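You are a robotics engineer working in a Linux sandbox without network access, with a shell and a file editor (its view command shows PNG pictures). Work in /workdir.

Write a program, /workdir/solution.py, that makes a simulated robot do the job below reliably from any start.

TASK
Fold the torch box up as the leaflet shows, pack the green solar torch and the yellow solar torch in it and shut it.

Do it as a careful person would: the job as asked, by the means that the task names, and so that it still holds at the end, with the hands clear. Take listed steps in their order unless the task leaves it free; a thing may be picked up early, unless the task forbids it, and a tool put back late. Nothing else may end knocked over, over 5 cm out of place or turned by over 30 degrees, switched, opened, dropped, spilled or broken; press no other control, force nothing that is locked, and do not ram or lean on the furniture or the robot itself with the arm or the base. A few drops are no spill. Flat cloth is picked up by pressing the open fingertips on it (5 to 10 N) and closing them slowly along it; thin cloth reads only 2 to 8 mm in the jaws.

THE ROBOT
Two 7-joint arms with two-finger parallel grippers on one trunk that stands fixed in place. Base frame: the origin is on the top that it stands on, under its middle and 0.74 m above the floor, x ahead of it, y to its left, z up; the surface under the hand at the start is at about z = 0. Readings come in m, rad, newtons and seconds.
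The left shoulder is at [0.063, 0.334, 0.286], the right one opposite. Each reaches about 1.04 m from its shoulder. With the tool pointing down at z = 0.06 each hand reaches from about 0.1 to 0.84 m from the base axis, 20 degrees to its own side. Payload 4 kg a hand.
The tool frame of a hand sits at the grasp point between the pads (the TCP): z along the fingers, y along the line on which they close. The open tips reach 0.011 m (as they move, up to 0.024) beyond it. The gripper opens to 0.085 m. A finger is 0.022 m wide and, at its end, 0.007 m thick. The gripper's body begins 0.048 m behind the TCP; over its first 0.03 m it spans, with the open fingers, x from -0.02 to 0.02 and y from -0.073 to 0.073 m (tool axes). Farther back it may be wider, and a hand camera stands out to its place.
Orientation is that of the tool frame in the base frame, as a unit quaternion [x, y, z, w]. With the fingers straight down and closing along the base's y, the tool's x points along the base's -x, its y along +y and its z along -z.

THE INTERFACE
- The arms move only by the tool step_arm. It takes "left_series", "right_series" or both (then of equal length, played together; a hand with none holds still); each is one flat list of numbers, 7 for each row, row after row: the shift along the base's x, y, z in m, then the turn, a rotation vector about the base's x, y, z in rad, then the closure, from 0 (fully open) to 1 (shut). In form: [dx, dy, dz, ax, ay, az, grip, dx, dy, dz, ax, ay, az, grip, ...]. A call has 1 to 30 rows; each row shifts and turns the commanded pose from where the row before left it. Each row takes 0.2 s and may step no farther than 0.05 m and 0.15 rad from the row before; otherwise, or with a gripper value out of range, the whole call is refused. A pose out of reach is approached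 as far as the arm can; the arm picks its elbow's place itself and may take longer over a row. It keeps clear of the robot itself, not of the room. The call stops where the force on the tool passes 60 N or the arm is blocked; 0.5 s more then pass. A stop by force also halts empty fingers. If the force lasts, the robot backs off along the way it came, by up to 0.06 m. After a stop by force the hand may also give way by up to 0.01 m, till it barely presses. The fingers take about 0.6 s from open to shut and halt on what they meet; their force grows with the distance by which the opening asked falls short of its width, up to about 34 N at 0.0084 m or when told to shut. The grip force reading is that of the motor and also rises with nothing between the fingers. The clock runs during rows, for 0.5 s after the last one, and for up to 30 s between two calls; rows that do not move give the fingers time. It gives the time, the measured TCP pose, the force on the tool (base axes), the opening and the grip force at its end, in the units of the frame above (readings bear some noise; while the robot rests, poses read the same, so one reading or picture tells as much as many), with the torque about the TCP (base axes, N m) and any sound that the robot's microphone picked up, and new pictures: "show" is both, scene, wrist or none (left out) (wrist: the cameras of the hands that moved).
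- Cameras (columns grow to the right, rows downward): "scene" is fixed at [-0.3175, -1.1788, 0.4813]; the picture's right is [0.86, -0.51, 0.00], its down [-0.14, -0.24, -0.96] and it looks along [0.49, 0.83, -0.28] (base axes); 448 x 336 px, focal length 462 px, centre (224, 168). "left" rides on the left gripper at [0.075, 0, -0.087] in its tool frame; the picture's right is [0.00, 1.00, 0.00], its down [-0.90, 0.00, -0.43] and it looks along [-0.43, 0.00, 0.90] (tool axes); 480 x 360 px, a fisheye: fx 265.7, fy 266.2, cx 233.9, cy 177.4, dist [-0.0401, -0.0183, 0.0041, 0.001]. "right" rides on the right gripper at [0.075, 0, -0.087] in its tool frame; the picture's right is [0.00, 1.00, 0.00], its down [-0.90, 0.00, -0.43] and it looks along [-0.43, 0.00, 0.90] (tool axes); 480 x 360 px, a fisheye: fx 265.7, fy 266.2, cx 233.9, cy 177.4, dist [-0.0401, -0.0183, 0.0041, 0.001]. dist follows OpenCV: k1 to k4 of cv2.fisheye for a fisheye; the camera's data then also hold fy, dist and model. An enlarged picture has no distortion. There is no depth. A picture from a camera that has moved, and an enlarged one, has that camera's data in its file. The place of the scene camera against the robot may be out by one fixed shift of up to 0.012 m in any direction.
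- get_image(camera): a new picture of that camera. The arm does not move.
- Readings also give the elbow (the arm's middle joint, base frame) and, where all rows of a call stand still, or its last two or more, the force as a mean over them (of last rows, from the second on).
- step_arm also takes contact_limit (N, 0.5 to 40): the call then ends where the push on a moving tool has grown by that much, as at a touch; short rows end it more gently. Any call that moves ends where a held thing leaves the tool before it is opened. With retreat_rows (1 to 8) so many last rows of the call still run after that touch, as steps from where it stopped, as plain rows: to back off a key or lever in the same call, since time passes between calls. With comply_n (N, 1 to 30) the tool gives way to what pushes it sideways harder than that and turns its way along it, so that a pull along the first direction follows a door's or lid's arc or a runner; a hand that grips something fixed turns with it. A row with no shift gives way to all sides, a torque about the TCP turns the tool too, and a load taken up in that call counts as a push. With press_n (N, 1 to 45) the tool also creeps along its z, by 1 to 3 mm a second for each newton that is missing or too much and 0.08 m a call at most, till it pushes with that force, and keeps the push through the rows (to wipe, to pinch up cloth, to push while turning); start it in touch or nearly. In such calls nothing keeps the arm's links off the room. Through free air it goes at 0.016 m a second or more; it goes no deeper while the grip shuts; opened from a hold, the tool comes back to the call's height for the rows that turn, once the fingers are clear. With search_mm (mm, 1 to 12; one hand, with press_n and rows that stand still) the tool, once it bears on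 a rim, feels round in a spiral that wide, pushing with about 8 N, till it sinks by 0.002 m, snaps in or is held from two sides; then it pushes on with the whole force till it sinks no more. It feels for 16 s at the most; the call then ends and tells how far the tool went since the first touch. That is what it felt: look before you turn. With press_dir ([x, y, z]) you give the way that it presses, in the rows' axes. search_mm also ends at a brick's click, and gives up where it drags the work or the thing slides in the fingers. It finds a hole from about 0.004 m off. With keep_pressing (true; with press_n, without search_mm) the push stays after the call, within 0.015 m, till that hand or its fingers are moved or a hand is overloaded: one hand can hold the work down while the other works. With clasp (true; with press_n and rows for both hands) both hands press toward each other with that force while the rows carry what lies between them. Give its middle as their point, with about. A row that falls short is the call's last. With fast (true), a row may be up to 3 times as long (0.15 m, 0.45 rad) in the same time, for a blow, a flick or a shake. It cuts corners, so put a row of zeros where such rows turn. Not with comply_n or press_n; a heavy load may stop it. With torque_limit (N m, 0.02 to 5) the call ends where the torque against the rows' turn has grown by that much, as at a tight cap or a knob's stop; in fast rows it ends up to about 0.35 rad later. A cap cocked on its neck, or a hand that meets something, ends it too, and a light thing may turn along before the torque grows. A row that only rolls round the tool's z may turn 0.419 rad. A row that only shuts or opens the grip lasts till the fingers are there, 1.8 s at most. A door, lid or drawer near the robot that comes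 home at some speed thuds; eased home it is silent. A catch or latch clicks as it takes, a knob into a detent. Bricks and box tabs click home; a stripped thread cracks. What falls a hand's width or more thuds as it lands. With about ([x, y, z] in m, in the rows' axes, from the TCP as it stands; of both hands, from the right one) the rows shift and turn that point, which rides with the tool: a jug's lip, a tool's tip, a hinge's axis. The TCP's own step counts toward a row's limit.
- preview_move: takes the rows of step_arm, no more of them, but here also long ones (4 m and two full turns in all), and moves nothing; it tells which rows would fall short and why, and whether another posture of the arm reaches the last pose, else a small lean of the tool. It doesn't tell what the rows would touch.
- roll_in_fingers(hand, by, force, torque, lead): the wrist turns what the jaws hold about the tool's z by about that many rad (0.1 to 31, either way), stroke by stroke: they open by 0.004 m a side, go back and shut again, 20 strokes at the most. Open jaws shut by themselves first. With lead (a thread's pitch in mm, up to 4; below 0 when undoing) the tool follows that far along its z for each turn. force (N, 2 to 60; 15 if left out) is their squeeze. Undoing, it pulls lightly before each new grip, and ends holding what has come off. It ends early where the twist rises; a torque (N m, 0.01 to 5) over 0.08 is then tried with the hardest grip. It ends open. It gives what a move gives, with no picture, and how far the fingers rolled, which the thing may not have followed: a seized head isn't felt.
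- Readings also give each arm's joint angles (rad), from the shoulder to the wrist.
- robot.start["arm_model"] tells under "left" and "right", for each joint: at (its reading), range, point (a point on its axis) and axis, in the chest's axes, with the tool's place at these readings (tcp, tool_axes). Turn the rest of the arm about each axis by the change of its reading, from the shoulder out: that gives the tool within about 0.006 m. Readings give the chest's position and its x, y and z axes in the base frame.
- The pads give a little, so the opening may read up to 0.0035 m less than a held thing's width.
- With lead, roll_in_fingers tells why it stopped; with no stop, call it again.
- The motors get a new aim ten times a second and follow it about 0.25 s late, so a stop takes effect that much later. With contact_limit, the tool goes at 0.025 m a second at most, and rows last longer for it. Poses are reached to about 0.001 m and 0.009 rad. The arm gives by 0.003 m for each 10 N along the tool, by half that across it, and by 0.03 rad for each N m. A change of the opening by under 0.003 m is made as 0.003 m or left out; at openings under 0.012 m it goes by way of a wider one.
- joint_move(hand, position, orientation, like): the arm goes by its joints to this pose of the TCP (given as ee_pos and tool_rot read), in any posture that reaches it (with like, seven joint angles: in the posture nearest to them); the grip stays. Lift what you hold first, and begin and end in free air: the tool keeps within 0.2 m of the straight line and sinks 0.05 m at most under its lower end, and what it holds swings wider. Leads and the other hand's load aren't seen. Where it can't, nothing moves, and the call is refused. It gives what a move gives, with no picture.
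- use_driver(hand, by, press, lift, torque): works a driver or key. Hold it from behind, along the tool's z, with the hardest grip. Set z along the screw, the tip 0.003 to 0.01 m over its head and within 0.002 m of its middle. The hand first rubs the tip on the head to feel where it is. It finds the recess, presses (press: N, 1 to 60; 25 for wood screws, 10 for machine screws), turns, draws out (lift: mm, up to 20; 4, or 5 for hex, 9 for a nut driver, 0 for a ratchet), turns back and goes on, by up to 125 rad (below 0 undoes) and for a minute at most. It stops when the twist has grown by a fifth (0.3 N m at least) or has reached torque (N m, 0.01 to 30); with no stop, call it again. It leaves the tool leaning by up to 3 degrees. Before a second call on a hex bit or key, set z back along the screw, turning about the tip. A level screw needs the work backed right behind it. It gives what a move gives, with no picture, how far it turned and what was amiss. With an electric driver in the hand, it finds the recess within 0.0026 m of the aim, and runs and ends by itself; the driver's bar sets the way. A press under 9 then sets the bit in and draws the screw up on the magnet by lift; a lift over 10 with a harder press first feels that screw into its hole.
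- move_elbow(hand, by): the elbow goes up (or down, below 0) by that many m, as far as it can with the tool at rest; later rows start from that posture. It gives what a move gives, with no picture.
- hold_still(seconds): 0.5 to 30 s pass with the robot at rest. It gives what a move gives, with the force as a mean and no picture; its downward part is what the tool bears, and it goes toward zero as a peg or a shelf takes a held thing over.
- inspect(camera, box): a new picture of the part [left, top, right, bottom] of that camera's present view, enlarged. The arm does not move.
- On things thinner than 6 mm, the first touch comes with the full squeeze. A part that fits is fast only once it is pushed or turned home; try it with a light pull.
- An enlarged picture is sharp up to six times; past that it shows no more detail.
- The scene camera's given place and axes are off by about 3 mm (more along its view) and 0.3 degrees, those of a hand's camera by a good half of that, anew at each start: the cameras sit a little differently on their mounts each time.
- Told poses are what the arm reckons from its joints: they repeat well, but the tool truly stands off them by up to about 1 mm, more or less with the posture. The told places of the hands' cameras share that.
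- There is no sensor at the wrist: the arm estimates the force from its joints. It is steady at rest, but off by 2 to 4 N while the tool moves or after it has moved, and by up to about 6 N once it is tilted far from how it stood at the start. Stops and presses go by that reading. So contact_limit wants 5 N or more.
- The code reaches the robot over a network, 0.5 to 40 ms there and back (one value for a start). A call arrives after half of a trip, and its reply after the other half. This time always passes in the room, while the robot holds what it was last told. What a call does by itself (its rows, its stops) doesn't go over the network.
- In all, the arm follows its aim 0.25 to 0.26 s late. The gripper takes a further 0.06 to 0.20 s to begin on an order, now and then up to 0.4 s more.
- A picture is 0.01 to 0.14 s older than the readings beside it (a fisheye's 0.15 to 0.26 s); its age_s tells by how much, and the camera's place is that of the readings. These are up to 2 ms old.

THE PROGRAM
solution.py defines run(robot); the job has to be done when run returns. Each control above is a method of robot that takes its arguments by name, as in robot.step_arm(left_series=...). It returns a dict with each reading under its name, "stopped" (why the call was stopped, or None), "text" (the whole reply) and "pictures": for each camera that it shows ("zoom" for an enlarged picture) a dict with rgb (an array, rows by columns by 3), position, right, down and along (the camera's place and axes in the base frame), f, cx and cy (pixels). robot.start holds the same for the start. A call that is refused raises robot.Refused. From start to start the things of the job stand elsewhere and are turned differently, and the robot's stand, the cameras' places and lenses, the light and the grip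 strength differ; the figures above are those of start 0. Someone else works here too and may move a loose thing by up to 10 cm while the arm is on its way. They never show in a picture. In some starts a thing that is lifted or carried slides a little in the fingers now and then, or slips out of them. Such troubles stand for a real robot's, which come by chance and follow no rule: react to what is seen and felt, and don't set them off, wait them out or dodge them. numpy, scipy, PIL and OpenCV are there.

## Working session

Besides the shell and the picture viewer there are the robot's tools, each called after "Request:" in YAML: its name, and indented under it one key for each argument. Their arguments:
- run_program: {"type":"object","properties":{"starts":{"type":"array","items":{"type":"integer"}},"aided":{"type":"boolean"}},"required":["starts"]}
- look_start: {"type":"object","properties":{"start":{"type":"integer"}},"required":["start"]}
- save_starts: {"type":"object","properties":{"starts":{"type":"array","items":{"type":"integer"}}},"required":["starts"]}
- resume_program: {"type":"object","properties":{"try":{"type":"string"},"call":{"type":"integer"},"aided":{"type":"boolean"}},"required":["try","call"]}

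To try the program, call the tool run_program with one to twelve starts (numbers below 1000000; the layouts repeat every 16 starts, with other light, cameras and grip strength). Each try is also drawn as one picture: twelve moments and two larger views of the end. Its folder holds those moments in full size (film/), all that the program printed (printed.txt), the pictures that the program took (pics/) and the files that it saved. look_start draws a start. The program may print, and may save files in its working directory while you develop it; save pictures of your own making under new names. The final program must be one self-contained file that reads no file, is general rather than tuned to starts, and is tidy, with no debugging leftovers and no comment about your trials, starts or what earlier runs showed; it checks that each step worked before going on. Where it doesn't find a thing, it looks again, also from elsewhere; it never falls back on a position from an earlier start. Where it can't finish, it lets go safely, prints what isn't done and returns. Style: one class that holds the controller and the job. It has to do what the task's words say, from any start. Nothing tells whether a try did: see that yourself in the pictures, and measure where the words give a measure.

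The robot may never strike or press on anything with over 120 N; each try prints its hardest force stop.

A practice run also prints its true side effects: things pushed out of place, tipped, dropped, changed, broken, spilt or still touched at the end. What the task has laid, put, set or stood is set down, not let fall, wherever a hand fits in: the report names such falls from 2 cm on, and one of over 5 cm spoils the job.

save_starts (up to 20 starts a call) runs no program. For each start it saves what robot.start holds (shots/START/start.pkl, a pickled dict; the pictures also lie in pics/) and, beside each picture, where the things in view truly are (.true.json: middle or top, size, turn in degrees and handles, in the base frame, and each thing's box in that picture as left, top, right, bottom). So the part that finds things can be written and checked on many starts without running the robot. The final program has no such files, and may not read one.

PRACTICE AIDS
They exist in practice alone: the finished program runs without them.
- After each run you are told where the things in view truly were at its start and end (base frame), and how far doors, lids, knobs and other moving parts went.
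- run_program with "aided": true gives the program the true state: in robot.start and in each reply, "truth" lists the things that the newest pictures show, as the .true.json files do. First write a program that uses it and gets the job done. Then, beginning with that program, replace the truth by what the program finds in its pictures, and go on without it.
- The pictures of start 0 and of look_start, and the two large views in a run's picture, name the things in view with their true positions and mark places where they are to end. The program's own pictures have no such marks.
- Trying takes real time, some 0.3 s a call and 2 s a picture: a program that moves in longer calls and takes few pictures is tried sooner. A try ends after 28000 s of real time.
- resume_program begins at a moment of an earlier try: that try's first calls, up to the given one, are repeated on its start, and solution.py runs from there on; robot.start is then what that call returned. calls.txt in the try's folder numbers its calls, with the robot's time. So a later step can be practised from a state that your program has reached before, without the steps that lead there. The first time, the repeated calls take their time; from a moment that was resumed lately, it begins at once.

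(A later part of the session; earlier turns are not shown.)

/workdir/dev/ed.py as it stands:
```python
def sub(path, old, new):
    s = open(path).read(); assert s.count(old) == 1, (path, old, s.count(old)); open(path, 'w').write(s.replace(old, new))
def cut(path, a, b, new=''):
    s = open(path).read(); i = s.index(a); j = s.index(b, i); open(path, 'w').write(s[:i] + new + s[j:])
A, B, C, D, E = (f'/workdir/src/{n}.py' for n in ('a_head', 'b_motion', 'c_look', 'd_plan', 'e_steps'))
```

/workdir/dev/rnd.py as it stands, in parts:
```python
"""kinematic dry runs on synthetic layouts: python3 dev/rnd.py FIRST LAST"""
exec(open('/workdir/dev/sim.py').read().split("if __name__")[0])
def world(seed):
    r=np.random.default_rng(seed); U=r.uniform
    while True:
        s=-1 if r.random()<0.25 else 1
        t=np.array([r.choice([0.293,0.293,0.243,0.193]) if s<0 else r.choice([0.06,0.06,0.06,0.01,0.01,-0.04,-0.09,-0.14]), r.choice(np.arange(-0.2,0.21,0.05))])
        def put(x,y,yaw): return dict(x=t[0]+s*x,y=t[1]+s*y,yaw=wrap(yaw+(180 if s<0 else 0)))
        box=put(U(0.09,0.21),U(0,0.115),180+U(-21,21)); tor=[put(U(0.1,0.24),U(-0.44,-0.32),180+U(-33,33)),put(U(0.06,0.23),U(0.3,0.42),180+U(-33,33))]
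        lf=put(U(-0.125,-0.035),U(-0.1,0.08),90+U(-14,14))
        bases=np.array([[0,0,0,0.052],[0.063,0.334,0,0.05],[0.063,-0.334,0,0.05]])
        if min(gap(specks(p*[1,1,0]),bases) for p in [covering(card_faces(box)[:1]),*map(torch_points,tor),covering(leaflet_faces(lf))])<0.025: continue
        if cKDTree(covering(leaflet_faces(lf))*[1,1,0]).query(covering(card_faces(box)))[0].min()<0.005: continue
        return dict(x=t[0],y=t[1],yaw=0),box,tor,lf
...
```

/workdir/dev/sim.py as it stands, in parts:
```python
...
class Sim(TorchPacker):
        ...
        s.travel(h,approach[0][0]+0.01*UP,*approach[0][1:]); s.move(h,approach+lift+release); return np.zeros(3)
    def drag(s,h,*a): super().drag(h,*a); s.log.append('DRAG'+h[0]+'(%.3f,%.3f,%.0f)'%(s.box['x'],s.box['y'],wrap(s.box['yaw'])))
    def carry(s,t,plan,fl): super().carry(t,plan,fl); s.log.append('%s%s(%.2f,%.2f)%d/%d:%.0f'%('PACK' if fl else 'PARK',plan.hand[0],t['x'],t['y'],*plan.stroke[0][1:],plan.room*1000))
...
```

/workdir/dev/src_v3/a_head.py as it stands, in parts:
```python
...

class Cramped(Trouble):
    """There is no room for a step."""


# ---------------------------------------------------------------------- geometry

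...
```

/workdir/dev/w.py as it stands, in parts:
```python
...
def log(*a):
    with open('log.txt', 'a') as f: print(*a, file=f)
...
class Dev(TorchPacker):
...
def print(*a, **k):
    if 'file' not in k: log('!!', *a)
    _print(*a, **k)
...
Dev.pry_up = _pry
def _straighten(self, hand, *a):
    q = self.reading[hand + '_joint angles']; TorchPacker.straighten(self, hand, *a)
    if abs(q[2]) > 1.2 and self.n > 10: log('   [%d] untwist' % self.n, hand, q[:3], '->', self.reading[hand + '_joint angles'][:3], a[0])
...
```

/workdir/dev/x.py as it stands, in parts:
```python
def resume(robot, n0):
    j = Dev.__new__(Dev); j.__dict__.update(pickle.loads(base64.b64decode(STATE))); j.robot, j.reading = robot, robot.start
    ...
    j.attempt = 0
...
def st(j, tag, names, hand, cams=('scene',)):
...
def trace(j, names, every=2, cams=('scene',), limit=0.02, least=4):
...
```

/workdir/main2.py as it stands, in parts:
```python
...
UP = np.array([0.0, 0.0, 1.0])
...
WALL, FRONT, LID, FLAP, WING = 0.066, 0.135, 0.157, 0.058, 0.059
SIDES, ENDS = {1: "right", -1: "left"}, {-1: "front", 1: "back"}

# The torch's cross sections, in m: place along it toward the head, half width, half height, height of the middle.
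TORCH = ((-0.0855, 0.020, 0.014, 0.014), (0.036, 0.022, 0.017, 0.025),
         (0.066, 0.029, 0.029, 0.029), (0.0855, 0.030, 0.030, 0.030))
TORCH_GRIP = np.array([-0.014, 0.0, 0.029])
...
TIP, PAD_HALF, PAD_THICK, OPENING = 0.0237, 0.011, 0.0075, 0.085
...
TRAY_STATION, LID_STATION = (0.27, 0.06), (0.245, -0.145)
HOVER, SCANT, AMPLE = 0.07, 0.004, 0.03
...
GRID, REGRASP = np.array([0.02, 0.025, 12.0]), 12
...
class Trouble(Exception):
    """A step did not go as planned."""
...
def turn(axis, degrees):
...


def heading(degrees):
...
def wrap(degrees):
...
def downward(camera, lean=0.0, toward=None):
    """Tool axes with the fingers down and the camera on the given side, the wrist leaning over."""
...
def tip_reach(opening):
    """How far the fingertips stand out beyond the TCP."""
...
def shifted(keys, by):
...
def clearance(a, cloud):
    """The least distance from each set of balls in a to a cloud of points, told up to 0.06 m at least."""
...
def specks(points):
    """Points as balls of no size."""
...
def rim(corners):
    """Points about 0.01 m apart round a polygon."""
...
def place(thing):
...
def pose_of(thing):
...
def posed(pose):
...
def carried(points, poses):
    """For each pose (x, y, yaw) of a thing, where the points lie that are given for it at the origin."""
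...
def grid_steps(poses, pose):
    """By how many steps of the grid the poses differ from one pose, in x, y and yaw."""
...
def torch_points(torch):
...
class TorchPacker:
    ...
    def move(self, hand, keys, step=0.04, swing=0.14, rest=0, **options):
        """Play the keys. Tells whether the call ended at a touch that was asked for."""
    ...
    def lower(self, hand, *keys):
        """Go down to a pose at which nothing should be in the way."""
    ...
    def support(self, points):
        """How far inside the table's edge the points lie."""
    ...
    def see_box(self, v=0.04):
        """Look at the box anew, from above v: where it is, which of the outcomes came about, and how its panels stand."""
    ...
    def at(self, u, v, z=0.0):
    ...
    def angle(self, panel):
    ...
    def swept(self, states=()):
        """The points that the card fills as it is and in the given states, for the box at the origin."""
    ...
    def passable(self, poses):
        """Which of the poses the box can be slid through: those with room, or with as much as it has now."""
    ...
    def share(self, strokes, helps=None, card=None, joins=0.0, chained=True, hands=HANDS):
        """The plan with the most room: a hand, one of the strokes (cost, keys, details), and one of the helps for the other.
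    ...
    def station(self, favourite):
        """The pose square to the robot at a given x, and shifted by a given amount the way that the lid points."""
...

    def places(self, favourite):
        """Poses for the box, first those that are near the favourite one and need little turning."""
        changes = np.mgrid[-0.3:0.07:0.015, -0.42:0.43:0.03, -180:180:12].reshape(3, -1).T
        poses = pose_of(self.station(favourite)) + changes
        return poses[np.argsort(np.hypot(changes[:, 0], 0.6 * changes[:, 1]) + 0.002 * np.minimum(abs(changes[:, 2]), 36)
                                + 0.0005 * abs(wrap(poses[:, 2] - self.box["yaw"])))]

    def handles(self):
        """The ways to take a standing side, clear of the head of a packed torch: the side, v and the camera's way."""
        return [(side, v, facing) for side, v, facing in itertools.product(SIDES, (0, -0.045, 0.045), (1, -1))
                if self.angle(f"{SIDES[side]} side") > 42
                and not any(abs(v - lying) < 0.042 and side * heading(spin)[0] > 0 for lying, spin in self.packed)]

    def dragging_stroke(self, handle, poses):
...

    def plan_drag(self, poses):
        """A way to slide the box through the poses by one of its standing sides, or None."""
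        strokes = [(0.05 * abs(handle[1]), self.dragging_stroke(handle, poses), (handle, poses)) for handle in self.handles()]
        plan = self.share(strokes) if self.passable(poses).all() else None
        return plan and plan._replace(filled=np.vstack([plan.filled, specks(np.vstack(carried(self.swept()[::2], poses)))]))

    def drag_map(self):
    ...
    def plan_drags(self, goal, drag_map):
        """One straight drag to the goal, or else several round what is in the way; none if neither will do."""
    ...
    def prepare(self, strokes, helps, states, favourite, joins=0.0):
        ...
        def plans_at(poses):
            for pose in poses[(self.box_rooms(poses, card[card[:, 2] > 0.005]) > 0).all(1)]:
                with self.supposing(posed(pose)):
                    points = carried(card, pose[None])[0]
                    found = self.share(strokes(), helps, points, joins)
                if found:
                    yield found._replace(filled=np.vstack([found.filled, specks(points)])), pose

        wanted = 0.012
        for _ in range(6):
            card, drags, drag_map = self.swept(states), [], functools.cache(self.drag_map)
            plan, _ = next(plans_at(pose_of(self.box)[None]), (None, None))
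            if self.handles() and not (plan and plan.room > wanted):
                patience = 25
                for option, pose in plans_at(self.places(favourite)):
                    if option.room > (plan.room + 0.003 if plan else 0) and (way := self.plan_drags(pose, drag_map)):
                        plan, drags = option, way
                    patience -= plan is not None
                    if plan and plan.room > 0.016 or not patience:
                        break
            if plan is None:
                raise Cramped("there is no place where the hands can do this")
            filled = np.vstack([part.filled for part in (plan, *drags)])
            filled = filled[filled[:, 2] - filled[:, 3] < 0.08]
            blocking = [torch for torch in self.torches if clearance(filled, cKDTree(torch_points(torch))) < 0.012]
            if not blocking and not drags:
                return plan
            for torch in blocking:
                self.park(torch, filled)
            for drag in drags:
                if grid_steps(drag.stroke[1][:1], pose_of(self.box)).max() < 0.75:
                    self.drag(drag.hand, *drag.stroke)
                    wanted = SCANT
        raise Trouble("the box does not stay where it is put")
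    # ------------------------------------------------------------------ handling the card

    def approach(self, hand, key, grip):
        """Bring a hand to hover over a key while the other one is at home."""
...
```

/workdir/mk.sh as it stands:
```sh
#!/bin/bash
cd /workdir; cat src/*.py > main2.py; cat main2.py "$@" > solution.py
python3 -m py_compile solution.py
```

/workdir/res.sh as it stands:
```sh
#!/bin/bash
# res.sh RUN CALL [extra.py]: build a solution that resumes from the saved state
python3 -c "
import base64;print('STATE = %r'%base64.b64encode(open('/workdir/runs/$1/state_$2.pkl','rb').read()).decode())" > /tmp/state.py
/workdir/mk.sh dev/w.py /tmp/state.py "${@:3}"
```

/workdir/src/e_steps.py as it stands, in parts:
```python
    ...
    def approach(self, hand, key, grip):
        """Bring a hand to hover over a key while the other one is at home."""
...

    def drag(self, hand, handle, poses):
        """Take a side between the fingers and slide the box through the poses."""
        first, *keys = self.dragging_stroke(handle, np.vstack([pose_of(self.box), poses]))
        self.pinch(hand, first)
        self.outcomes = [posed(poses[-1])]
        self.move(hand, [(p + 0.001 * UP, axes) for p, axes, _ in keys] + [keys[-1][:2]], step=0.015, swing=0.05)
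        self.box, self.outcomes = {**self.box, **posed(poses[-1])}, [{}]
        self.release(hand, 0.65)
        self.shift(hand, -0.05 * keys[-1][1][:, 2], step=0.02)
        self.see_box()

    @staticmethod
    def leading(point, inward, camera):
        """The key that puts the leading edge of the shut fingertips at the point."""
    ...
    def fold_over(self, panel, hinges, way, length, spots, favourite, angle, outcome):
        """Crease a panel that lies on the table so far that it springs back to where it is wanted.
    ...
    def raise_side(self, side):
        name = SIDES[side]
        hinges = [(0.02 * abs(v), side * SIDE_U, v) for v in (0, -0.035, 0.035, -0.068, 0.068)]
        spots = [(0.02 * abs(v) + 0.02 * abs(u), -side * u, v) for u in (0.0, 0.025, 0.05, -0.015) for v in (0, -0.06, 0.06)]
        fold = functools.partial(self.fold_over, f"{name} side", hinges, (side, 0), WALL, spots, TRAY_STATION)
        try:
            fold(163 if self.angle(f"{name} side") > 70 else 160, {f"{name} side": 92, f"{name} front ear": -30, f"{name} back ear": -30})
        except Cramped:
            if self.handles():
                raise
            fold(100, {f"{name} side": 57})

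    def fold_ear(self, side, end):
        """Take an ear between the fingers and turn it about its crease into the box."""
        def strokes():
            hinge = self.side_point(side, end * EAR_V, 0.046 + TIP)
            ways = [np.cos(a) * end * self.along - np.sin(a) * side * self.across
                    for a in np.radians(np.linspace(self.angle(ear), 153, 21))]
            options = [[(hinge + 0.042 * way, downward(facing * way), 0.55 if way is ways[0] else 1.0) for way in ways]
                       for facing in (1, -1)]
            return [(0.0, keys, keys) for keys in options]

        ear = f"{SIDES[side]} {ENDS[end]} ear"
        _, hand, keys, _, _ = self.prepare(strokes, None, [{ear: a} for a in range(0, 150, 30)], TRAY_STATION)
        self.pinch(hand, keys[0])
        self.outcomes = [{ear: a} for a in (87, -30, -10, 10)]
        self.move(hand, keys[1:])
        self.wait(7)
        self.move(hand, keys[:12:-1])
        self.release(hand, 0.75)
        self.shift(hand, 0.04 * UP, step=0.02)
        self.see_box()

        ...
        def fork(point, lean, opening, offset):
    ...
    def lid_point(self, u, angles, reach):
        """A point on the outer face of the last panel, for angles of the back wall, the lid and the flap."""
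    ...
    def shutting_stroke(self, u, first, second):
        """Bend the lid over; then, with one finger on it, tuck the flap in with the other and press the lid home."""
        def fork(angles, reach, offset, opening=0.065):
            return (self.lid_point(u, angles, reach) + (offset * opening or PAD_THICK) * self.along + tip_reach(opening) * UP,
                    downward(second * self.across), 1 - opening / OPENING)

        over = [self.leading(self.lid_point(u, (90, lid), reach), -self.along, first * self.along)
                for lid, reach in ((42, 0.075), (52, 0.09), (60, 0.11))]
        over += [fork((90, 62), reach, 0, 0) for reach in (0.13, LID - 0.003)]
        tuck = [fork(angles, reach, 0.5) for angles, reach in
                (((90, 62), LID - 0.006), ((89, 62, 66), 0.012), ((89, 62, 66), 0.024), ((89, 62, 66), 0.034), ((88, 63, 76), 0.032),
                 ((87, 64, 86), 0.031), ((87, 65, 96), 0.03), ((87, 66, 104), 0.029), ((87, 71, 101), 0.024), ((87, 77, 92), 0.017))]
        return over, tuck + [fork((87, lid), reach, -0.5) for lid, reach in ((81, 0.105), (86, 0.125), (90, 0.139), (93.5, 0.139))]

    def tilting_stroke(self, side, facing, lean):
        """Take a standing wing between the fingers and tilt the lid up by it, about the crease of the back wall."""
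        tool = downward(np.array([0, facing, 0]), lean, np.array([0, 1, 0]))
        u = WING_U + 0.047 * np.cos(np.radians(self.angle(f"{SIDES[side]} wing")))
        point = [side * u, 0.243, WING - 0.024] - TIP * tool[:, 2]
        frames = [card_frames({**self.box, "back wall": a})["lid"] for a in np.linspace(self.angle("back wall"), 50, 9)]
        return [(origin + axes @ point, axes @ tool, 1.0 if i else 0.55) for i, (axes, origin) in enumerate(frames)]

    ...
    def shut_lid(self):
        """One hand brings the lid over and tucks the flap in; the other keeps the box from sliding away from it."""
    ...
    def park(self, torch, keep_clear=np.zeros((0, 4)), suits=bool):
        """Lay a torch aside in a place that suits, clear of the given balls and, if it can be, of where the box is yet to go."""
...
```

Request:
resume_program:
  try: "072_start167"
  call: 517
  aided: true

```text
start 167: the program ran to its end; ended at 1159 s after 27 calls; force stops 0; side effects: twin box lid is still touched; twin box flap is still touched; twin box back is still touched; picture: runs/081_start167/film.png
truly, at the start (base frame, m): torch box middle [0.097, -0.155, 0.001], turned -177.0 degrees; green solar torch middle [0.186, -0.618, 0.024], turned 62.0 degrees; torch box inside top [0.097, -0.156, 0.002], turned -177.0 degrees; yellow solar torch middle [0.03, 0.169, 0.024], turned 95.0 degrees; solar lid middle [0.067, -0.95, 0.005], turned 90.0 degrees; torch box left side middle [0.234, -0.148, 0.001], turned to 0.0 degrees (shut 90.0, open 0.0); torch box left front ear middle [0.228, -0.039, 0.001], turned to -0.0 degrees (shut 90.0, open 0.0); torch box lid flap middle [0.112, -0.488, 0.001], turned to -0.0 degrees (shut 90.0, open 0.0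); mirror cone middle [-0.063, -0.95, 0.009], turned 90.0 degrees; torch box left back ear middle [0.238, -0.257, 0.001], turned to 0.0 degrees (shut 90.0, open 0.0); lantern globe middle [-0.063, -1.07, 0.03], turned 90.0 degrees
truly, at the end (base frame, m): torch box middle [0.261, 0.147, 0.001], turned 180.0 degrees; green solar torch middle [0.259, 0.166, 0.026], turned 90.0 degrees; yellow solar torch middle [0.259, 0.106, 0.026], turned -91.0 degrees; torch box back wall middle [0.26, 0.064, 0.034], turned to 89.2 degrees (shut 90.0, open 0.0); torch box lid flap middle [0.261, 0.218, 0.097], turned to 95.7 degrees (shut 90.0, open 0.0); torch box lid middle [0.261, 0.137, 0.096], turned to 69.0 degrees (shut 90.0, open 0.0); torch box wall top middle [0.261, 0.227, 0.067], turned to 85.8 degrees (shut 90.0, open 0.0); torch box left lid wing middle [0.361, 0.15, 0.074], turned to 90.1 degrees (shut 90.0, open 0.0); torch box front wall middle [0.261, 0.229, 0.034], turned to 89.6 degrees (shut 90.0, open 0.0); torch box left side middle [0.365, 0.147, 0.034], turned to 89.1 degrees (shut 90.0, open 0.0); torch box right lid wing middle [0.162, 0.151, 0.074], turned to 93.0 degrees (shut 90.0, open 0.0); torch box right side middle [0.157, 0.147, 0.034], turned to 89.1 degrees (shut 90.0, open 0.0)
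truly, parts that move: torch box left side turns from 90 (shut) to 0 (open) degrees: 0 at the start, 0 to 89.1 on the way, 89.1 at the end; torch box left front ear turns from 90 (shut) to 0 (open) degrees: -0 at the start, -0 to -0 on the way, -0 at the end; torch box lid flap turns from 90 (shut) to 0 (open) degrees: -0 at the start, -0 to 95.7 on the way, 95.7 at the end; torch box left back ear turns from 90 (shut) to 0 (open) degrees: 0 at the start, 0 to 90 on the way, 89.6 at the end; torch box left lid wing turns from 90 (shut) to 0 (open) degrees: 90.2 at the start, 90.1 to 90.2 on the way, 90.1 at the end; torch box wall top turns from 90 (shut) to 0 (open) degrees: 85.8 at the start, 85.8 to 85.8 on the way, 85.8 at the end; torch box lid turns from 90 (shut) to 0 (open) degrees: 5.8 at the start, 5.8 to 69 on the way, 69 at the end; torch box right lid wing turns from 90 (shut) to 0 (open) degrees: 93 at the start, 93 to 93 on the way, 93 at the end
the flap does not go in
#544 end [89.2, 69.0, 95.7] loc [-37.2 -36.  118.9] F [1. 2. 4.] w 66.1 g 1.8 clicks 2
l27 4.517742799230606
```

```bash
cd /workdir; pkill -f dev/sim.py; PYTHONPATH=dev python3 - <<'EOF'
from ed import *
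cut(E,'        tuck = [fork(angles, reach, 0.5)','    def tilting_stroke','''        tuck = [fork(angles, reach, 0.5) for angles, reach in
                (((90, 62), LID - 0.006), ((89, 62, 66), 0.012), ((89, 62, 66), 0.026), ((89, 62, 66), 0.04), ((88, 63, 76), 0.039),
                 ((87, 64, 86), 0.038), ((87, 65, 96), 0.036), ((87, 67, 107), 0.035), ((87, 73, 105), 0.028), ((87, 78, 97), 0.021))]
        return over, tuck + [fork((87, lid), reach, -0.5) for lid, reach in ((81, 0.09), (86, 0.115), (90, 0.139), (93.5, 0.139))]

''')
sub(E,'offset, opening=0.065)','offset, opening=0.08)')
EOF
cat > /tmp/e.py <<'EOF'
def run(robot):
    j = resume(robot, 517)
    names = ['back wall','lid','flap']
    trace(j, names, every=1, cams=('scene',), limit=0.009)
    try: j.shut_lid()
    except Trouble as t: print(t)
    st(j,'end',names,'left'); print(j.note, j.maxf)
EOF
./res.sh 072_start167 517 dev/x.py /tmp/e.py; (export OMP_NUM_THREADS=1 OPENBLAS_NUM_THREADS=1; python3 dev/sim.py 0 1 3 4 5 7 8 9 11 14 > /tmp/s1.txt 2>&1 &)
```

```text
(no output)
```

Request:
resume_program:
  try: "072_start167"
  call: 517
  aided: true

```text
start 167: the program ran to its end; ended at 1202 s after 67 calls; force stops 0; side effects: none; picture: runs/082_start167/film.png
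truly, at the start (base frame, m): torch box middle [0.097, -0.155, 0.001], turned -177.0 degrees; green solar torch middle [0.186, -0.618, 0.024], turned 62.0 degrees; torch box inside top [0.097, -0.156, 0.002], turned -177.0 degrees; yellow solar torch middle [0.03, 0.169, 0.024], turned 95.0 degrees; solar lid middle [0.067, -0.95, 0.005], turned 90.0 degrees; torch box left side middle [0.234, -0.148, 0.001], turned to 0.0 degrees (shut 90.0, open 0.0); torch box left front ear middle [0.228, -0.039, 0.001], turned to -0.0 degrees (shut 90.0, open 0.0); torch box lid flap middle [0.112, -0.488, 0.001], turned to -0.0 degrees (shut 90.0, open 0.0); mirror cone middle [-0.063, -0.95, 0.009], turned 90.0 degrees; torch box left back ear middle [0.238, -0.257, 0.001], turned to 0.0 degrees (shut 90.0, open 0.0); lantern globe middle [-0.063, -1.07, 0.03], turned 90.0 degrees
truly, at the end (base frame, m): torch box lid middle [0.261, 0.143, 0.067], turned to 91.1 degrees (shut 90.0, open 0.0); torch box back wall middle [0.26, 0.064, 0.034], turned to 89.1 degrees (shut 90.0, open 0.0); torch box wall top middle [0.261, 0.227, 0.067], turned to 85.8 degrees (shut 90.0, open 0.0); torch box left lid wing middle [0.36, 0.146, 0.041], turned to 90.1 degrees (shut 90.0, open 0.0); torch box right side middle [0.157, 0.148, 0.034], turned to 89.3 degrees (shut 90.0, open 0.0); torch box left side middle [0.364, 0.147, 0.034], turned to 89.3 degrees (shut 90.0, open 0.0); torch box lid flap middle [0.261, 0.221, 0.037], turned to 89.0 degrees (shut 90.0, open 0.0); torch box inner wall middle [0.261, 0.224, 0.035], turned to 93.6 degrees (shut 90.0, open 0.0); torch box front wall middle [0.261, 0.229, 0.034], turned to 89.6 degrees (shut 90.0, open 0.0)
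truly, parts that move: torch box left side turns from 90 (shut) to 0 (open) degrees: 0 at the start, 0 to 89.3 on the way, 89.3 at the end; torch box left front ear turns from 90 (shut) to 0 (open) degrees: -0 at the start, -0 to -0 on the way, -0 at the end; torch box lid flap turns from 90 (shut) to 0 (open) degrees: -0 at the start, -0 to 102.7 on the way, 89 at the end; torch box left back ear turns from 90 (shut) to 0 (open) degrees: 0 at the start, 0 to 90 on the way, 89.6 at the end; torch box left lid wing turns from 90 (shut) to 0 (open) degrees: 90.2 at the start, 90.1 to 90.2 on the way, 90.1 at the end; torch box wall top turns from 90 (shut) to 0 (open) degrees: 85.8 at the start, 85.8 to 85.8 on the way, 85.8 at the end; torch box lid turns from 90 (shut) to 0 (open) degrees: 5.8 at the start, 5.8 to 91.1 on the way, 91.1 at the end; torch box right lid wing turns from 90 (shut) to 0 (open) degrees: 93 at the start, 93 to 93 on the way, 93 at the end
#545 k0 [86.5, 64.7, 61.3] loc [-37.3 -12.4 152.5] F [1. 5. 2.] w 81.2 g 2.6 clicks 2
#547 k1 [90.2, 60.4, 59.3] loc [-37.3 -24.8 150.3] F [-0. -1.  1.] w 80.5 g 0.2 clicks 2
#549 k2 [90.1, 61.3, 59.3] loc [-37.5 -36.1 141.9] F [0. 1. 2.] w 80.5 g 0.0 clicks 2
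#551 k3 [90.2, 61.8, 59.3] loc [-37.2 -47.3 133.5] F [0. 0. 1.] w 80.5 g 0.6 clicks 2
#553 k4 [89.2, 62.2, 71.5] loc [-36.9 -41.  128.6] F [2. 2. 1.] w 80.5 g 0.1 clicks 2
#555 k5 [88.9, 61.8, 83.3] loc [-37.3 -34.5 125.1] F [1. 2. 2.] w 80.5 g 0.5 clicks 2
#557 k6 [88.9, 61.8, 94.1] loc [-37.2 -28.2 121.6] F [2. 3. 0.] w 80.5 g 0.7 clicks 2
#559 k7 [88.2, 64.8, 102.7] loc [-37.  -23.3 115.1] F [2. 2. 3.] w 80.8 g 1.2 clicks 2
#561 k8 [88.6, 70.3, 101.1] loc [-37.2 -26.5 107.1] F [2. 1. 2.] w 80.8 g 1.7 clicks 2
#563 k9 [90.4, 73.8, 99.8] loc [-37.3 -30.7 101. ] F [1. 0. 3.] w 80.8 g 1.1 clicks 2
#565 k10 [90.3, 76.5, 99.1] loc [-36.9 -43.  100.4] F [ 1. -1.  1.] w 80.5 g 0.7 clicks 2
#567 k11 [89.3, 82.9, 95.4] loc [-37.  -68.8  96.1] F [0. 1. 2.] w 80.5 g 0.3 clicks 2
#569 k12 [89.3, 87.5, 92.2] loc [-36.6 -94.1  88.6] F [ 1. -2.  0.] w 80.5 g 0.0 clicks 2
#571 k13 [89.4, 90.8, 89.3] loc [-37.2 -94.1  80.5] F [0. 1. 3.] w 80.5 g 0.0 clicks 2
#584 end [89.1, 91.1, 89.0] loc [ -42.5 -473.3  220.4] F [0. 0. 1.] w 0.0 g 25.3 clicks 2
l27 0
```

```bash
cd /workdir; cat /tmp/s1.txt; PYTHONPATH=dev python3 - <<'EOF'
from ed import *
cut(E,'        def fork(angles, reach, offset, opening=0.08)','    def tilting_stroke','''        def fork(angles, reach, offset, opening=0.08):
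            return (self.lid_point(u, angles, reach) + offset * self.along + tip_reach(opening) * UP,
                    downward(second * self.across), 1 - opening / OPENING)

        over = [self.leading(self.lid_point(u, (90, lid), reach), -self.along, first * self.along)
                for lid, reach in ((42, 0.075), (52, 0.09), (60, 0.11))] + [fork((90, 62), 0.13, PAD_THICK, 0)]
        tuck = [fork(angles, reach, 0.04) for angles, reach in
                (((90, 61), 0.133), ((90, 62), LID), ((89, 62, 66), 0.018), ((89, 62, 66), 0.04), ((88, 63, 76), 0.039),
                 ((87, 64, 86), 0.038), ((86, 66, 96), 0.036), ((84, 70, 107), 0.035), ((84, 76, 105), 0.028), ((85, 80, 97), 0.021))]
        return over, tuck + [fork((87, lid), reach, -0.04) for lid, reach in ((81, 0.09), (86, 0.115), (90, 0.139), (93.5, 0.139))]

''')
EOF
./res.sh 072_start167 517 dev/x.py /tmp/e.py
```

```text
0 R29 PARKl(0.54,0.26)15/0:30 DRAGl(0.240,0.060,0) R22 [16s] L30 DRAGr(0.255,0.030,0) R30 R19 L30 DRAGr(0.255,0.060,0) R20 L30 L30 DRAGl(0.245,-0.145,0) R25 L16 R21 PACKl(0.24,-0.16)0/0:30 PACKr(0.24,-0.10)15/0:18 R21 | sim 707 s cpu 62 s
```

Request:
resume_program:
  try: "072_start167"
  call: 517
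  aided: true

```text
start 167: the program ran to its end; ended at 1203 s after 65 calls; force stops 0; side effects: none; picture: runs/083_start167/film.png
truly, at the start (base frame, m): torch box middle [0.097, -0.155, 0.001], turned -177.0 degrees; green solar torch middle [0.186, -0.618, 0.024], turned 62.0 degrees; torch box inside top [0.097, -0.156, 0.002], turned -177.0 degrees; yellow solar torch middle [0.03, 0.169, 0.024], turned 95.0 degrees; solar lid middle [0.067, -0.95, 0.005], turned 90.0 degrees; torch box left side middle [0.234, -0.148, 0.001], turned to 0.0 degrees (shut 90.0, open 0.0); torch box left front ear middle [0.228, -0.039, 0.001], turned to -0.0 degrees (shut 90.0, open 0.0); torch box lid flap middle [0.112, -0.488, 0.001], turned to -0.0 degrees (shut 90.0, open 0.0); mirror cone middle [-0.063, -0.95, 0.009], turned 90.0 degrees; torch box left back ear middle [0.238, -0.257, 0.001], turned to 0.0 degrees (shut 90.0, open 0.0); lantern globe middle [-0.063, -1.07, 0.03], turned 90.0 degrees
truly, at the end (base frame, m): torch box lid middle [0.261, 0.142, 0.066], turned to 91.4 degrees (shut 90.0, open 0.0); torch box wall top middle [0.261, 0.227, 0.067], turned to 85.8 degrees (shut 90.0, open 0.0); torch box left lid wing middle [0.36, 0.146, 0.04], turned to 90.1 degrees (shut 90.0, open 0.0); torch box right side middle [0.157, 0.147, 0.034], turned to 89.3 degrees (shut 90.0, open 0.0); torch box left side middle [0.364, 0.146, 0.034], turned to 89.3 degrees (shut 90.0, open 0.0); torch box lid flap middle [0.261, 0.221, 0.036], turned to 88.7 degrees (shut 90.0, open 0.0); torch box inner wall middle [0.261, 0.224, 0.035], turned to 93.6 degrees (shut 90.0, open 0.0); torch box front wall middle [0.261, 0.229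, 0.034], turned to 89.6 degrees (shut 90.0, open 0.0)
truly, parts that move: torch box left side turns from 90 (shut) to 0 (open) degrees: 0 at the start, 0 to 89.3 on the way, 89.3 at the end; torch box left front ear turns from 90 (shut) to 0 (open) degrees: -0 at the start, -0 to -0 on the way, -0 at the end; torch box lid flap turns from 90 (shut) to 0 (open) degrees: -0 at the start, -0 to 109.5 on the way, 88.7 at the end; torch box left back ear turns from 90 (shut) to 0 (open) degrees: 0 at the start, 0 to 90 on the way, 89.6 at the end; torch box left lid wing turns from 90 (shut) to 0 (open) degrees: 90.2 at the start, 90.1 to 90.2 on the way, 90.1 at the end; torch box wall top turns from 90 (shut) to 0 (open) degrees: 85.8 at the start, 85.8 to 85.8 on the way, 85.8 at the end; torch box lid turns from 90 (shut) to 0 (open) degrees: 5.8 at the start, 5.8 to 91.4 on the way, 91.4 at the end; torch box right lid wing turns from 90 (shut) to 0 (open) degrees: 93 at the start, 93 to 93 on the way, 93 at the end
#544 k0 [90.3, 61.8, 55.8] loc [-39.    6.8 145.9] F [-1.  0.  1.] w 80.8 g 0.4 clicks 2
#546 k1 [90.3, 60.7, 55.8] loc [-39.2 -15.6 154.7] F [-0. -1. -0.] w 80.8 g 0.6 clicks 2
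#548 k2 [90.3, 61.5, 55.8] loc [-38.1 -29.1 146.3] F [-0.  0.  1.] w 80.8 g 0.0 clicks 2
#550 k3 [90.4, 62.9, 56.0] loc [-38.6 -46.6 133.5] F [-0.  0.  2.] w 80.8 g 0.2 clicks 2
#552 k4 [89.3, 63.1, 70.1] loc [-38.3 -40.  128.2] F [-2.  2.  1.] w 80.8 g 0.0 clicks 2
#554 k5 [88.6, 63.2, 81.7] loc [-39.  -33.4 124.7] F [0. 1. 0.] w 80.8 g 0.8 clicks 2
#556 k6 [88.6, 63.2, 94.0] loc [-38.8 -26.7 120.9] F [-0.  1.  1.] w 80.8 g 0.9 clicks 2
#558 k7 [88.4, 64.9, 109.5] loc [-38.9 -18.6 113.8] F [2. 4. 1.] w 81.2 g 1.1 clicks 2
#560 k8 [88.8, 69.5, 109.4] loc [-38.9 -21.5 106.4] F [0. 4. 2.] w 80.8 g 2.0 clicks 2
       box [-2.  2.  1.] 0 0
#562 k9 [90.4, 73.1, 106.7] loc [-39.2 -26.9 100.5] F [ 2. -1.  4.] w 81.2 g 3.2 clicks 2
       box [-2.  2.  1.] 0 0
#565 k10 [89.7, 77.4, 98.2] loc [-39.6 -42.  100. ] F [-0. -0.  1.] w 80.5 g 0.1 clicks 2
       box [-2.  2.  1.] 0 0
#567 k11 [89.0, 83.8, 94.7] loc [-39.4 -68.2  95.1] F [ 1. -0. -1.] w 80.5 g 0.1 clicks 2
       box [-2.  2.  1.] 0 0
#569 k12 [89.4, 87.7, 92.0] loc [-39.3 -93.6  87.7] F [-0. -1.  1.] w 80.5 g 0.5 clicks 2
       box [-2.  2.  1.] 0 0
#571 k13 [89.4, 91.2, 89.0] loc [-39.4 -93.5  79.6] F [ 1. -1.  1.] w 80.5 g 0.1 clicks 2
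       box [-2.  2.  1.] 0 0
#582 end [None, 91.4, 88.7] loc [ -44.1 -474.8  220. ] F [1. 1. 0.] w 0.0 g 27.7 clicks 2
l27 0
```

```bash
cd /workdir; cat /tmp/s1.txt | cut -c1-330; cp -r src dev/src_v4; PYTHONPATH=dev python3 - <<'EOF'
from ed import *
sub(A,'''SIDES, ENDS = {1: "right", -1: "left"}, {-1: "front", 1: "back"}
''','''SIDES, ENDS = {1: "right", -1: "left"}, {-1: "front", 1: "back"}
# Where a finger can push the right half of the flat blank: u, v and the heading of the push.
RIM = ((0.1695, 0, 180), (0.1685, 0.1, 180), (0.1685, -0.1, 180), (0.159, 0.247, 180), (0.1, -0.185, 180),
       (0.09, 0.335, 180), (0.132, -0.1395, 90), (0.02, -0.217, 90), (0.07, 0.363, -90))
''')
cut(D,'    def places(self, favourite):','    def handles','''    def ranking(self, poses, favourite):
        """The poses' order: first those that are near the favourite station and need little turning."""
        x, y, yaw = (grid_steps(poses, pose_of(self.station(favourite))) * GRID).T
        return np.argsort(np.hypot(x, 0.6 * y) + 0.002 * np.minimum(yaw, 36) + 0.0005 * abs(wrap(poses[:, 2] - self.box["yaw"])))

    def places(self, favourite):
        poses = pose_of(self.station(favourite)) + np.mgrid[-0.3:0.07:0.015, -0.42:0.43:0.03, -180:180:12].reshape(3, -1).T
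        return poses[self.ranking(poses, favourite)]

''')
sub(D,'''    def plan_drag(self, poses):
        """A way to slide the box through the poses by one of its standing sides, or None."""
        strokes = [(0.05 * abs(handle[1]), self.dragging_stroke(handle, poses), (handle, poses)) for handle in self.handles()]
        plan = self.share(strokes) if self.passable(poses).all() else None
        return plan and plan._replace(filled=np.vstack([plan.filled, specks(np.vstack(carried(self.swept()[::2], poses)))]))
''','''    def plan_slide(self, poses, strokes):
        """A way to slide the box through the poses by one of the strokes (cost, keys, step), or None."""
        plan = self.share(strokes)
        if plan and self.passable(poses).all():
            trail = specks(np.vstack(carried(self.swept()[::2], poses)))
            return plan._replace(stroke=(plan.stroke, poses), filled=np.vstack([plan.filled, trail]))
        return None

    def plan_drag(self, poses):
        return self.plan_slide(poses, [(0.05 * abs(handle[1]), self.dragging_stroke(handle, poses), functools.partial(self.drag, handle))
                                       for handle in self.handles()])

    def plan_pushes(self, favourite):
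        """The ways to slide the flat blank by a fingertip at its rim. It turns as a sheet does that rubs all over."""
        plans, middle = [], self.at(0, 0.06)
        for (u, v, way), side, skew, length in itertools.product(RIM, SIDES, (0, 25, -25), (0.025, 0.05, 0.08)):
            point, inward = self.at(side * u, v), heading(self.box["yaw"] + 90 + side * (way - 90))
            shifts = np.linspace(0, length, 5)[:, None] * (turn(UP, skew) @ inward)
            turns = np.degrees(np.cross(point - middle, shifts)[:, 2]) / (0.16 ** 2 + (point - middle) @ (point - middle))
            poses = np.array([point + shift + turn(UP, by) @ (place(self.box) - point) + (self.box["yaw"] + by) * UP
                              for shift, by in zip(shifts, turns)])
            tips = point + np.vstack([-0.01 * inward, shifts]) - 0.0015 * UP
            options = [[self.leading(tip, inward, facing * inward) for tip in tips] for facing in (1, -1)]
            if self.support(tips).min() > 0.012:
                plans.append(self.plan_slide(poses, [(0.0, keys, functools.partial(self.push, keys)) for keys in options]))
        plans = [plan for plan in plans if plan]
        return [plans[i] for i in self.ranking(np.reshape([plan.stroke[1][-1] for plan in plans], (-1, 3)), favourite)]
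''')
cut(D,'        wanted = 0.012\n','        raise Trouble("the box does not stay where it is put")','''        wanted = 0.012
        for _ in range(8):
            card, slides, drag_map = self.swept(states), [], functools.cache(self.drag_map)
            plan, _ = next(plans_at(pose_of(self.box)[None]), (None, None))
            if self.handles() and not (plan and plan.room > wanted):
                patience = 25
                for option, pose in plans_at(self.places(favourite)):
                    if option.room > (plan.room + 0.003 if plan else 0) and (drags := self.plan_drags(pose, drag_map)):
                        plan, slides = option, drags
                    patience -= plan is not None
                    if plan and plan.room > 0.016 or not patience:
                        break
            elif not plan:
                pushes = self.plan_pushes(favourite)
                slides = ([push for push in pushes if any(option.room > 0.008 for option, _ in plans_at(push.stroke[1][-1:]))] + pushes)[:1]
            if not plan and not slides:
                raise Trouble("there is no place where the hands can do this")
            filled = np.vstack([part.filled for part in (plan, *slides) if part])
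            filled = filled[filled[:, 2] - filled[:, 3] < 0.08]
            blocking = [torch for torch in self.torches if clearance(filled, cKDTree(torch_points(torch))) < 0.012]
            if not blocking and not slides:
                return plan
            for torch in blocking:
                self.park(torch, filled)
            for _, hand, (step, poses), _, _ in slides:
                if grid_steps(poses[:1], pose_of(self.box)).max() < 0.75:
                    step(hand, poses)
                    wanted = SCANT
''')
sub(E,'def drag(self, hand, handle, poses):','def drag(self, handle, hand, poses):')
sub(E,'''    @staticmethod
    def leading(''','''    def push(self, keys, hand, poses):
        """Slide the flat blank through the poses, with a fingertip that runs on the table."""
        self.approach(hand, keys[0], 1.0)
        self.lower(hand, (keys[0][0] + 0.008 * UP, None))
        self.outcomes = [posed(poses[-1])]
        self.move(hand, keys + shifted(keys[-1:], keys[0][0] - keys[1][0]), step=0.005)
        self.box, self.outcomes = {**self.box, **posed(poses[-1])}, [{}]
        self.shift(hand, 0.04 * UP, step=0.02)
        self.see_box()

    @staticmethod
    def leading(''')
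cut(E,'        fold = functools.partial(self.fold_over, f"{name} side"','    def fold_ear','''        self.fold_over(f"{name} side", hinges, (side, 0), WALL, spots, TRAY_STATION, 163 if self.angle(f"{name} side") > 70 else 160,
                       {f"{name} side": 92, f"{name} front ear": -30, f"{name} back ear": -30})

''')
sub('/workdir/dev/sim.py',"    def drag(s,h,*a): super().drag(h,*a);","    def push(s,k,h,p): super().push(k,h,p); s.log.append('PUSH'+h[0]+'(%.3f,%.3f,%.0f)'%(s.box['x'],s.box['y'],wrap(s.box['yaw'])))\n    def drag(s,k,h,*a): super().drag(k,h,*a);")
sub('/workdir/dev/rnd.py',"        if cKDTree(","        if seed>=140 and min(np.hypot(t['x']-b[0],t['y']-b[1]) for t in tor for b in bases)<0.15: continue\n        if cKDTree(")
EOF
pkill -f dev/sim.py; ./mk.sh; export OMP_NUM_THREADS=1 OPENBLAS_NUM_THREADS=1; (timeout 550 python3 dev/rnd.py s 113 117 123 114 105 > /tmp/r1.txt 2>&1 &); timeout 400 python3 dev/sim.py 8 v; sleep 100; cat /tmp/r1.txt
```

```text
0 R29 PARKl(0.54,0.26)15/0:30 DRAGl(0.240,0.060,0) R22 [16s] L30 DRAGr(0.255,0.030,0) R30 R19 L30 DRAGr(0.255,0.060,0) R20 L30 L30 DRAGl(0.245,-0.145,0) R25 L16 R21 PACKl(0.24,-0.16)0/0:30 PACKr(0.24,-0.10)15/0:18 R21 | sim 707 s cpu 62 s
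1 PARKr(0.28,-0.66)0/0:30 R30 [18s] DRAGl(0.270,-0.060,-180) L27 R30 L13 L30 R24 L23 R30 R30 DRAGl(0.245,0.145,-180) L28 R16 L21 PACKr(0.24,0.16)0/0:30 PACKr(0.24,0.10)0/0:30 L21 | sim 660 s cpu 58 s
3 PARKr(0.32,-0.46)30/0:30 R30 [25s] PARKl(0.50,0.42)30/0:30 DRAGl(0.255,0.060,0) R24 [26s] L30 DRAGl(0.255,0.030,0) R30 R29 L30 DRAGl(0.270,0.060,0) R23 L30 L30 DRAGl(0.245,-0.145,0) R28 L19 R21 PACKl(0.24,-0.16)0/0:30 PACKr(0.24,-0.10)0/0:30 R21 | sim 731 s cpu 97 s
4 L14 PARKl(0.22,0.66)0/0:30 DRAGr(0.270,-0.060,-180) L27 R30 L13 L30 R24 L23 R30 R30 DRAGl(0.245,0.145,-180) L28 R16 L21 PACKl(0.24,0.16)15/0:30 PACKl(0.24,0.10)-15/0:30 L21 | sim 627 s cpu 41 s
raise the left side ['PARKl(0.08,0.62)30/0:30', 'PUSHr(0.026,0.215,-179)', 'PUSHl(0.074,0.232,179)', 'R10'] 17s
raise the right side ['[17s]', 'PARKl(-0.12,0.56)-30/12:7', 'DRAGr(0.074,-0.168,-133)', 'DRAGl(0.165,-0.060,48)', 'L30'] 30s
fold the left back ear in ['[30s]', 'DRAGl(0.105,-0.060,-120)', 'DRAGl(0.165,0.060,132)', 'L25'] 13s
fold the right back ear in ['DRAGl(0.145,-0.165,-24)', 'DRAGl(0.165,-0.060,48)', 'R25'] 17s
fold the left front ear in ['[17s]', 'DRAGr(0.165,0.150,48)', 'R22'] 15s
fold the right front ear in ['[15s]', 'R30'] 1s
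roll the front wall into its slots ['L19'] 5s
crease the flap ['DRAGr(0.155,-0.145,-12)', 'L30'] 20s
crease the left wing ['[20s]', 'DRAGl(0.140,-0.145,-12)', 'R20'] 6s
crease the right wing ['L28'] 1s
raise the back wall ['DRAGl(0.100,-0.145,-84)', 'DRAGl(0.125,-0.175,-132)', 'R19'] 27s
pack the first torch ['[27s]', 'DRAGl(0.140,-0.095,-144)', 'R9', 'PACKl(0.13,-0.08)-15/0:30'] 121s
pack the second torch ['[121s]', 'PACKl(0.17,-0.13)0/0:30'] 5s
113 T(0.01,0.15) B(0.187,0.150,-170) L-0.10 t(0.20,-0.22) t(0.10,0.51) || PARKl(0.26,0.56)0/0:30 PUSHr(0.258,0.116,-175) L30 [30s] R29 R30 L12 L30 DRAGl(0.270,-0.060,-180) R24 L23 R30 R30 DRAGl(0.245,0.145,-180) L28 R16 L21 PACKl(0.24,0.16)15/0:30 PARKl(0.16,0.60)-30/0:30 PACKl(0.25,0.10)0/0:30 L21 | sim 655 s cpu 70 s
117 T(0.06,-0.15) B(0.222,-0.109,-179) L-0.04 t(0.20,-0.51) t(0.15,0.22) || PUSHl(0.272,-0.117,178) R30 [30s] L26 R30 DRAGl(0.285,-0.060,-180) L21 L30 R30 L23 R30 R30 PARKr(0.16,-0.60)0/0:27 DRAGl(0.245,0.145,-180) L28 R16 L21 PACKr(0.24,0.16)-15/0:30 PACKr(0.24,0.10)0/0:30 L21 | sim 680 s cpu 66 s
123 T(-0.04,0.10) B(0.138,0.165,-178) L-0.14 t(0.10,-0.24) t(0.08,0.50) || PARKl(0.16,0.62)-30/0:8 PUSHr(0.124,0.103,175) L20 [15s] DRAGl(0.255,-0.060,-180) L21 R30 DRAGl(0.270,-0.030,-180) L30 L30 R30 L19 R30 R30 DRAGl(0.245,0.145,-180) L28 R16 L21 PACKl(0.24,0.16)15/0:30 PARKl(0.16,0.60)-30/0:30 PACKl(0.24,0.10)0/0:30 L21 | sim 704 s cpu 50 s
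114 T(0.29,0.20) B(0.196,0.149,14) L0.39 t(0.11,0.53) t(0.22,-0.21) || PARKl(0.16,0.64)30/0:30 PUSHl(0.172,0.126,2) L23 [30s] DRAGl(0.255,0.090,12) R28 [22s] L30 DRAGl(0.270,0.060,12) R29 [23s] R30 L30 PARKl(0.50,-0.20)0/0:30 R22 DRAGl(0.215,-0.175,0) L18 [33s] DRAGl(0.245,-0.145,12) L18 DRAGl(0.245,-0.145,0) R28 L16 R21 PACKl(0.24,-0.16)0/0:30 PACKr(0.24,-0.10)0/0:30 R21 | sim 730 s cpu 147 s
105 T(0.19,0.20) B(0.008,0.166,8) L0.24 t(-0.02,0.54) t(0.09,-0.20) || PARKl(0.16,0.64)0/-12:30 PUSHl(0.007,0.172,4) PUSHl(0.013,0.152,7) PUSHl(0.003,0.147,3) PUSHl(0.005,0.161,6) PUSHl(0.011,0.142,8) PUSHl(0.002,0.137,4) PUSHl(-0.008,0.132,1) PUSHl(-0.004,0.154,2) TROUBLE raise the right side: the box does not stay where it is put | sim 189 s cpu 39 s
```

```bash
cd /workdir; sed -i 's/^class Cramped(Trouble):$/class XX:/' src/a_head.py; PYTHONPATH=dev python3 - <<'EOF'
from ed import *
cut(A,'class XX:','# ------')
sub('/workdir/dev/w.py','def _straighten(','''def _push(self, keys, hand, poses):
    log('  #%d push' % self.n, hand, poses[0], '->', poses[-1]); TorchPacker.push(self, keys, hand, poses); log('  !! pushed', pose_of(self.box))
Dev.push = _push
def _straighten(''')
EOF
grep -n Cramped src/*; ./mk.sh dev/w.py
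```

```text
(no output)
```

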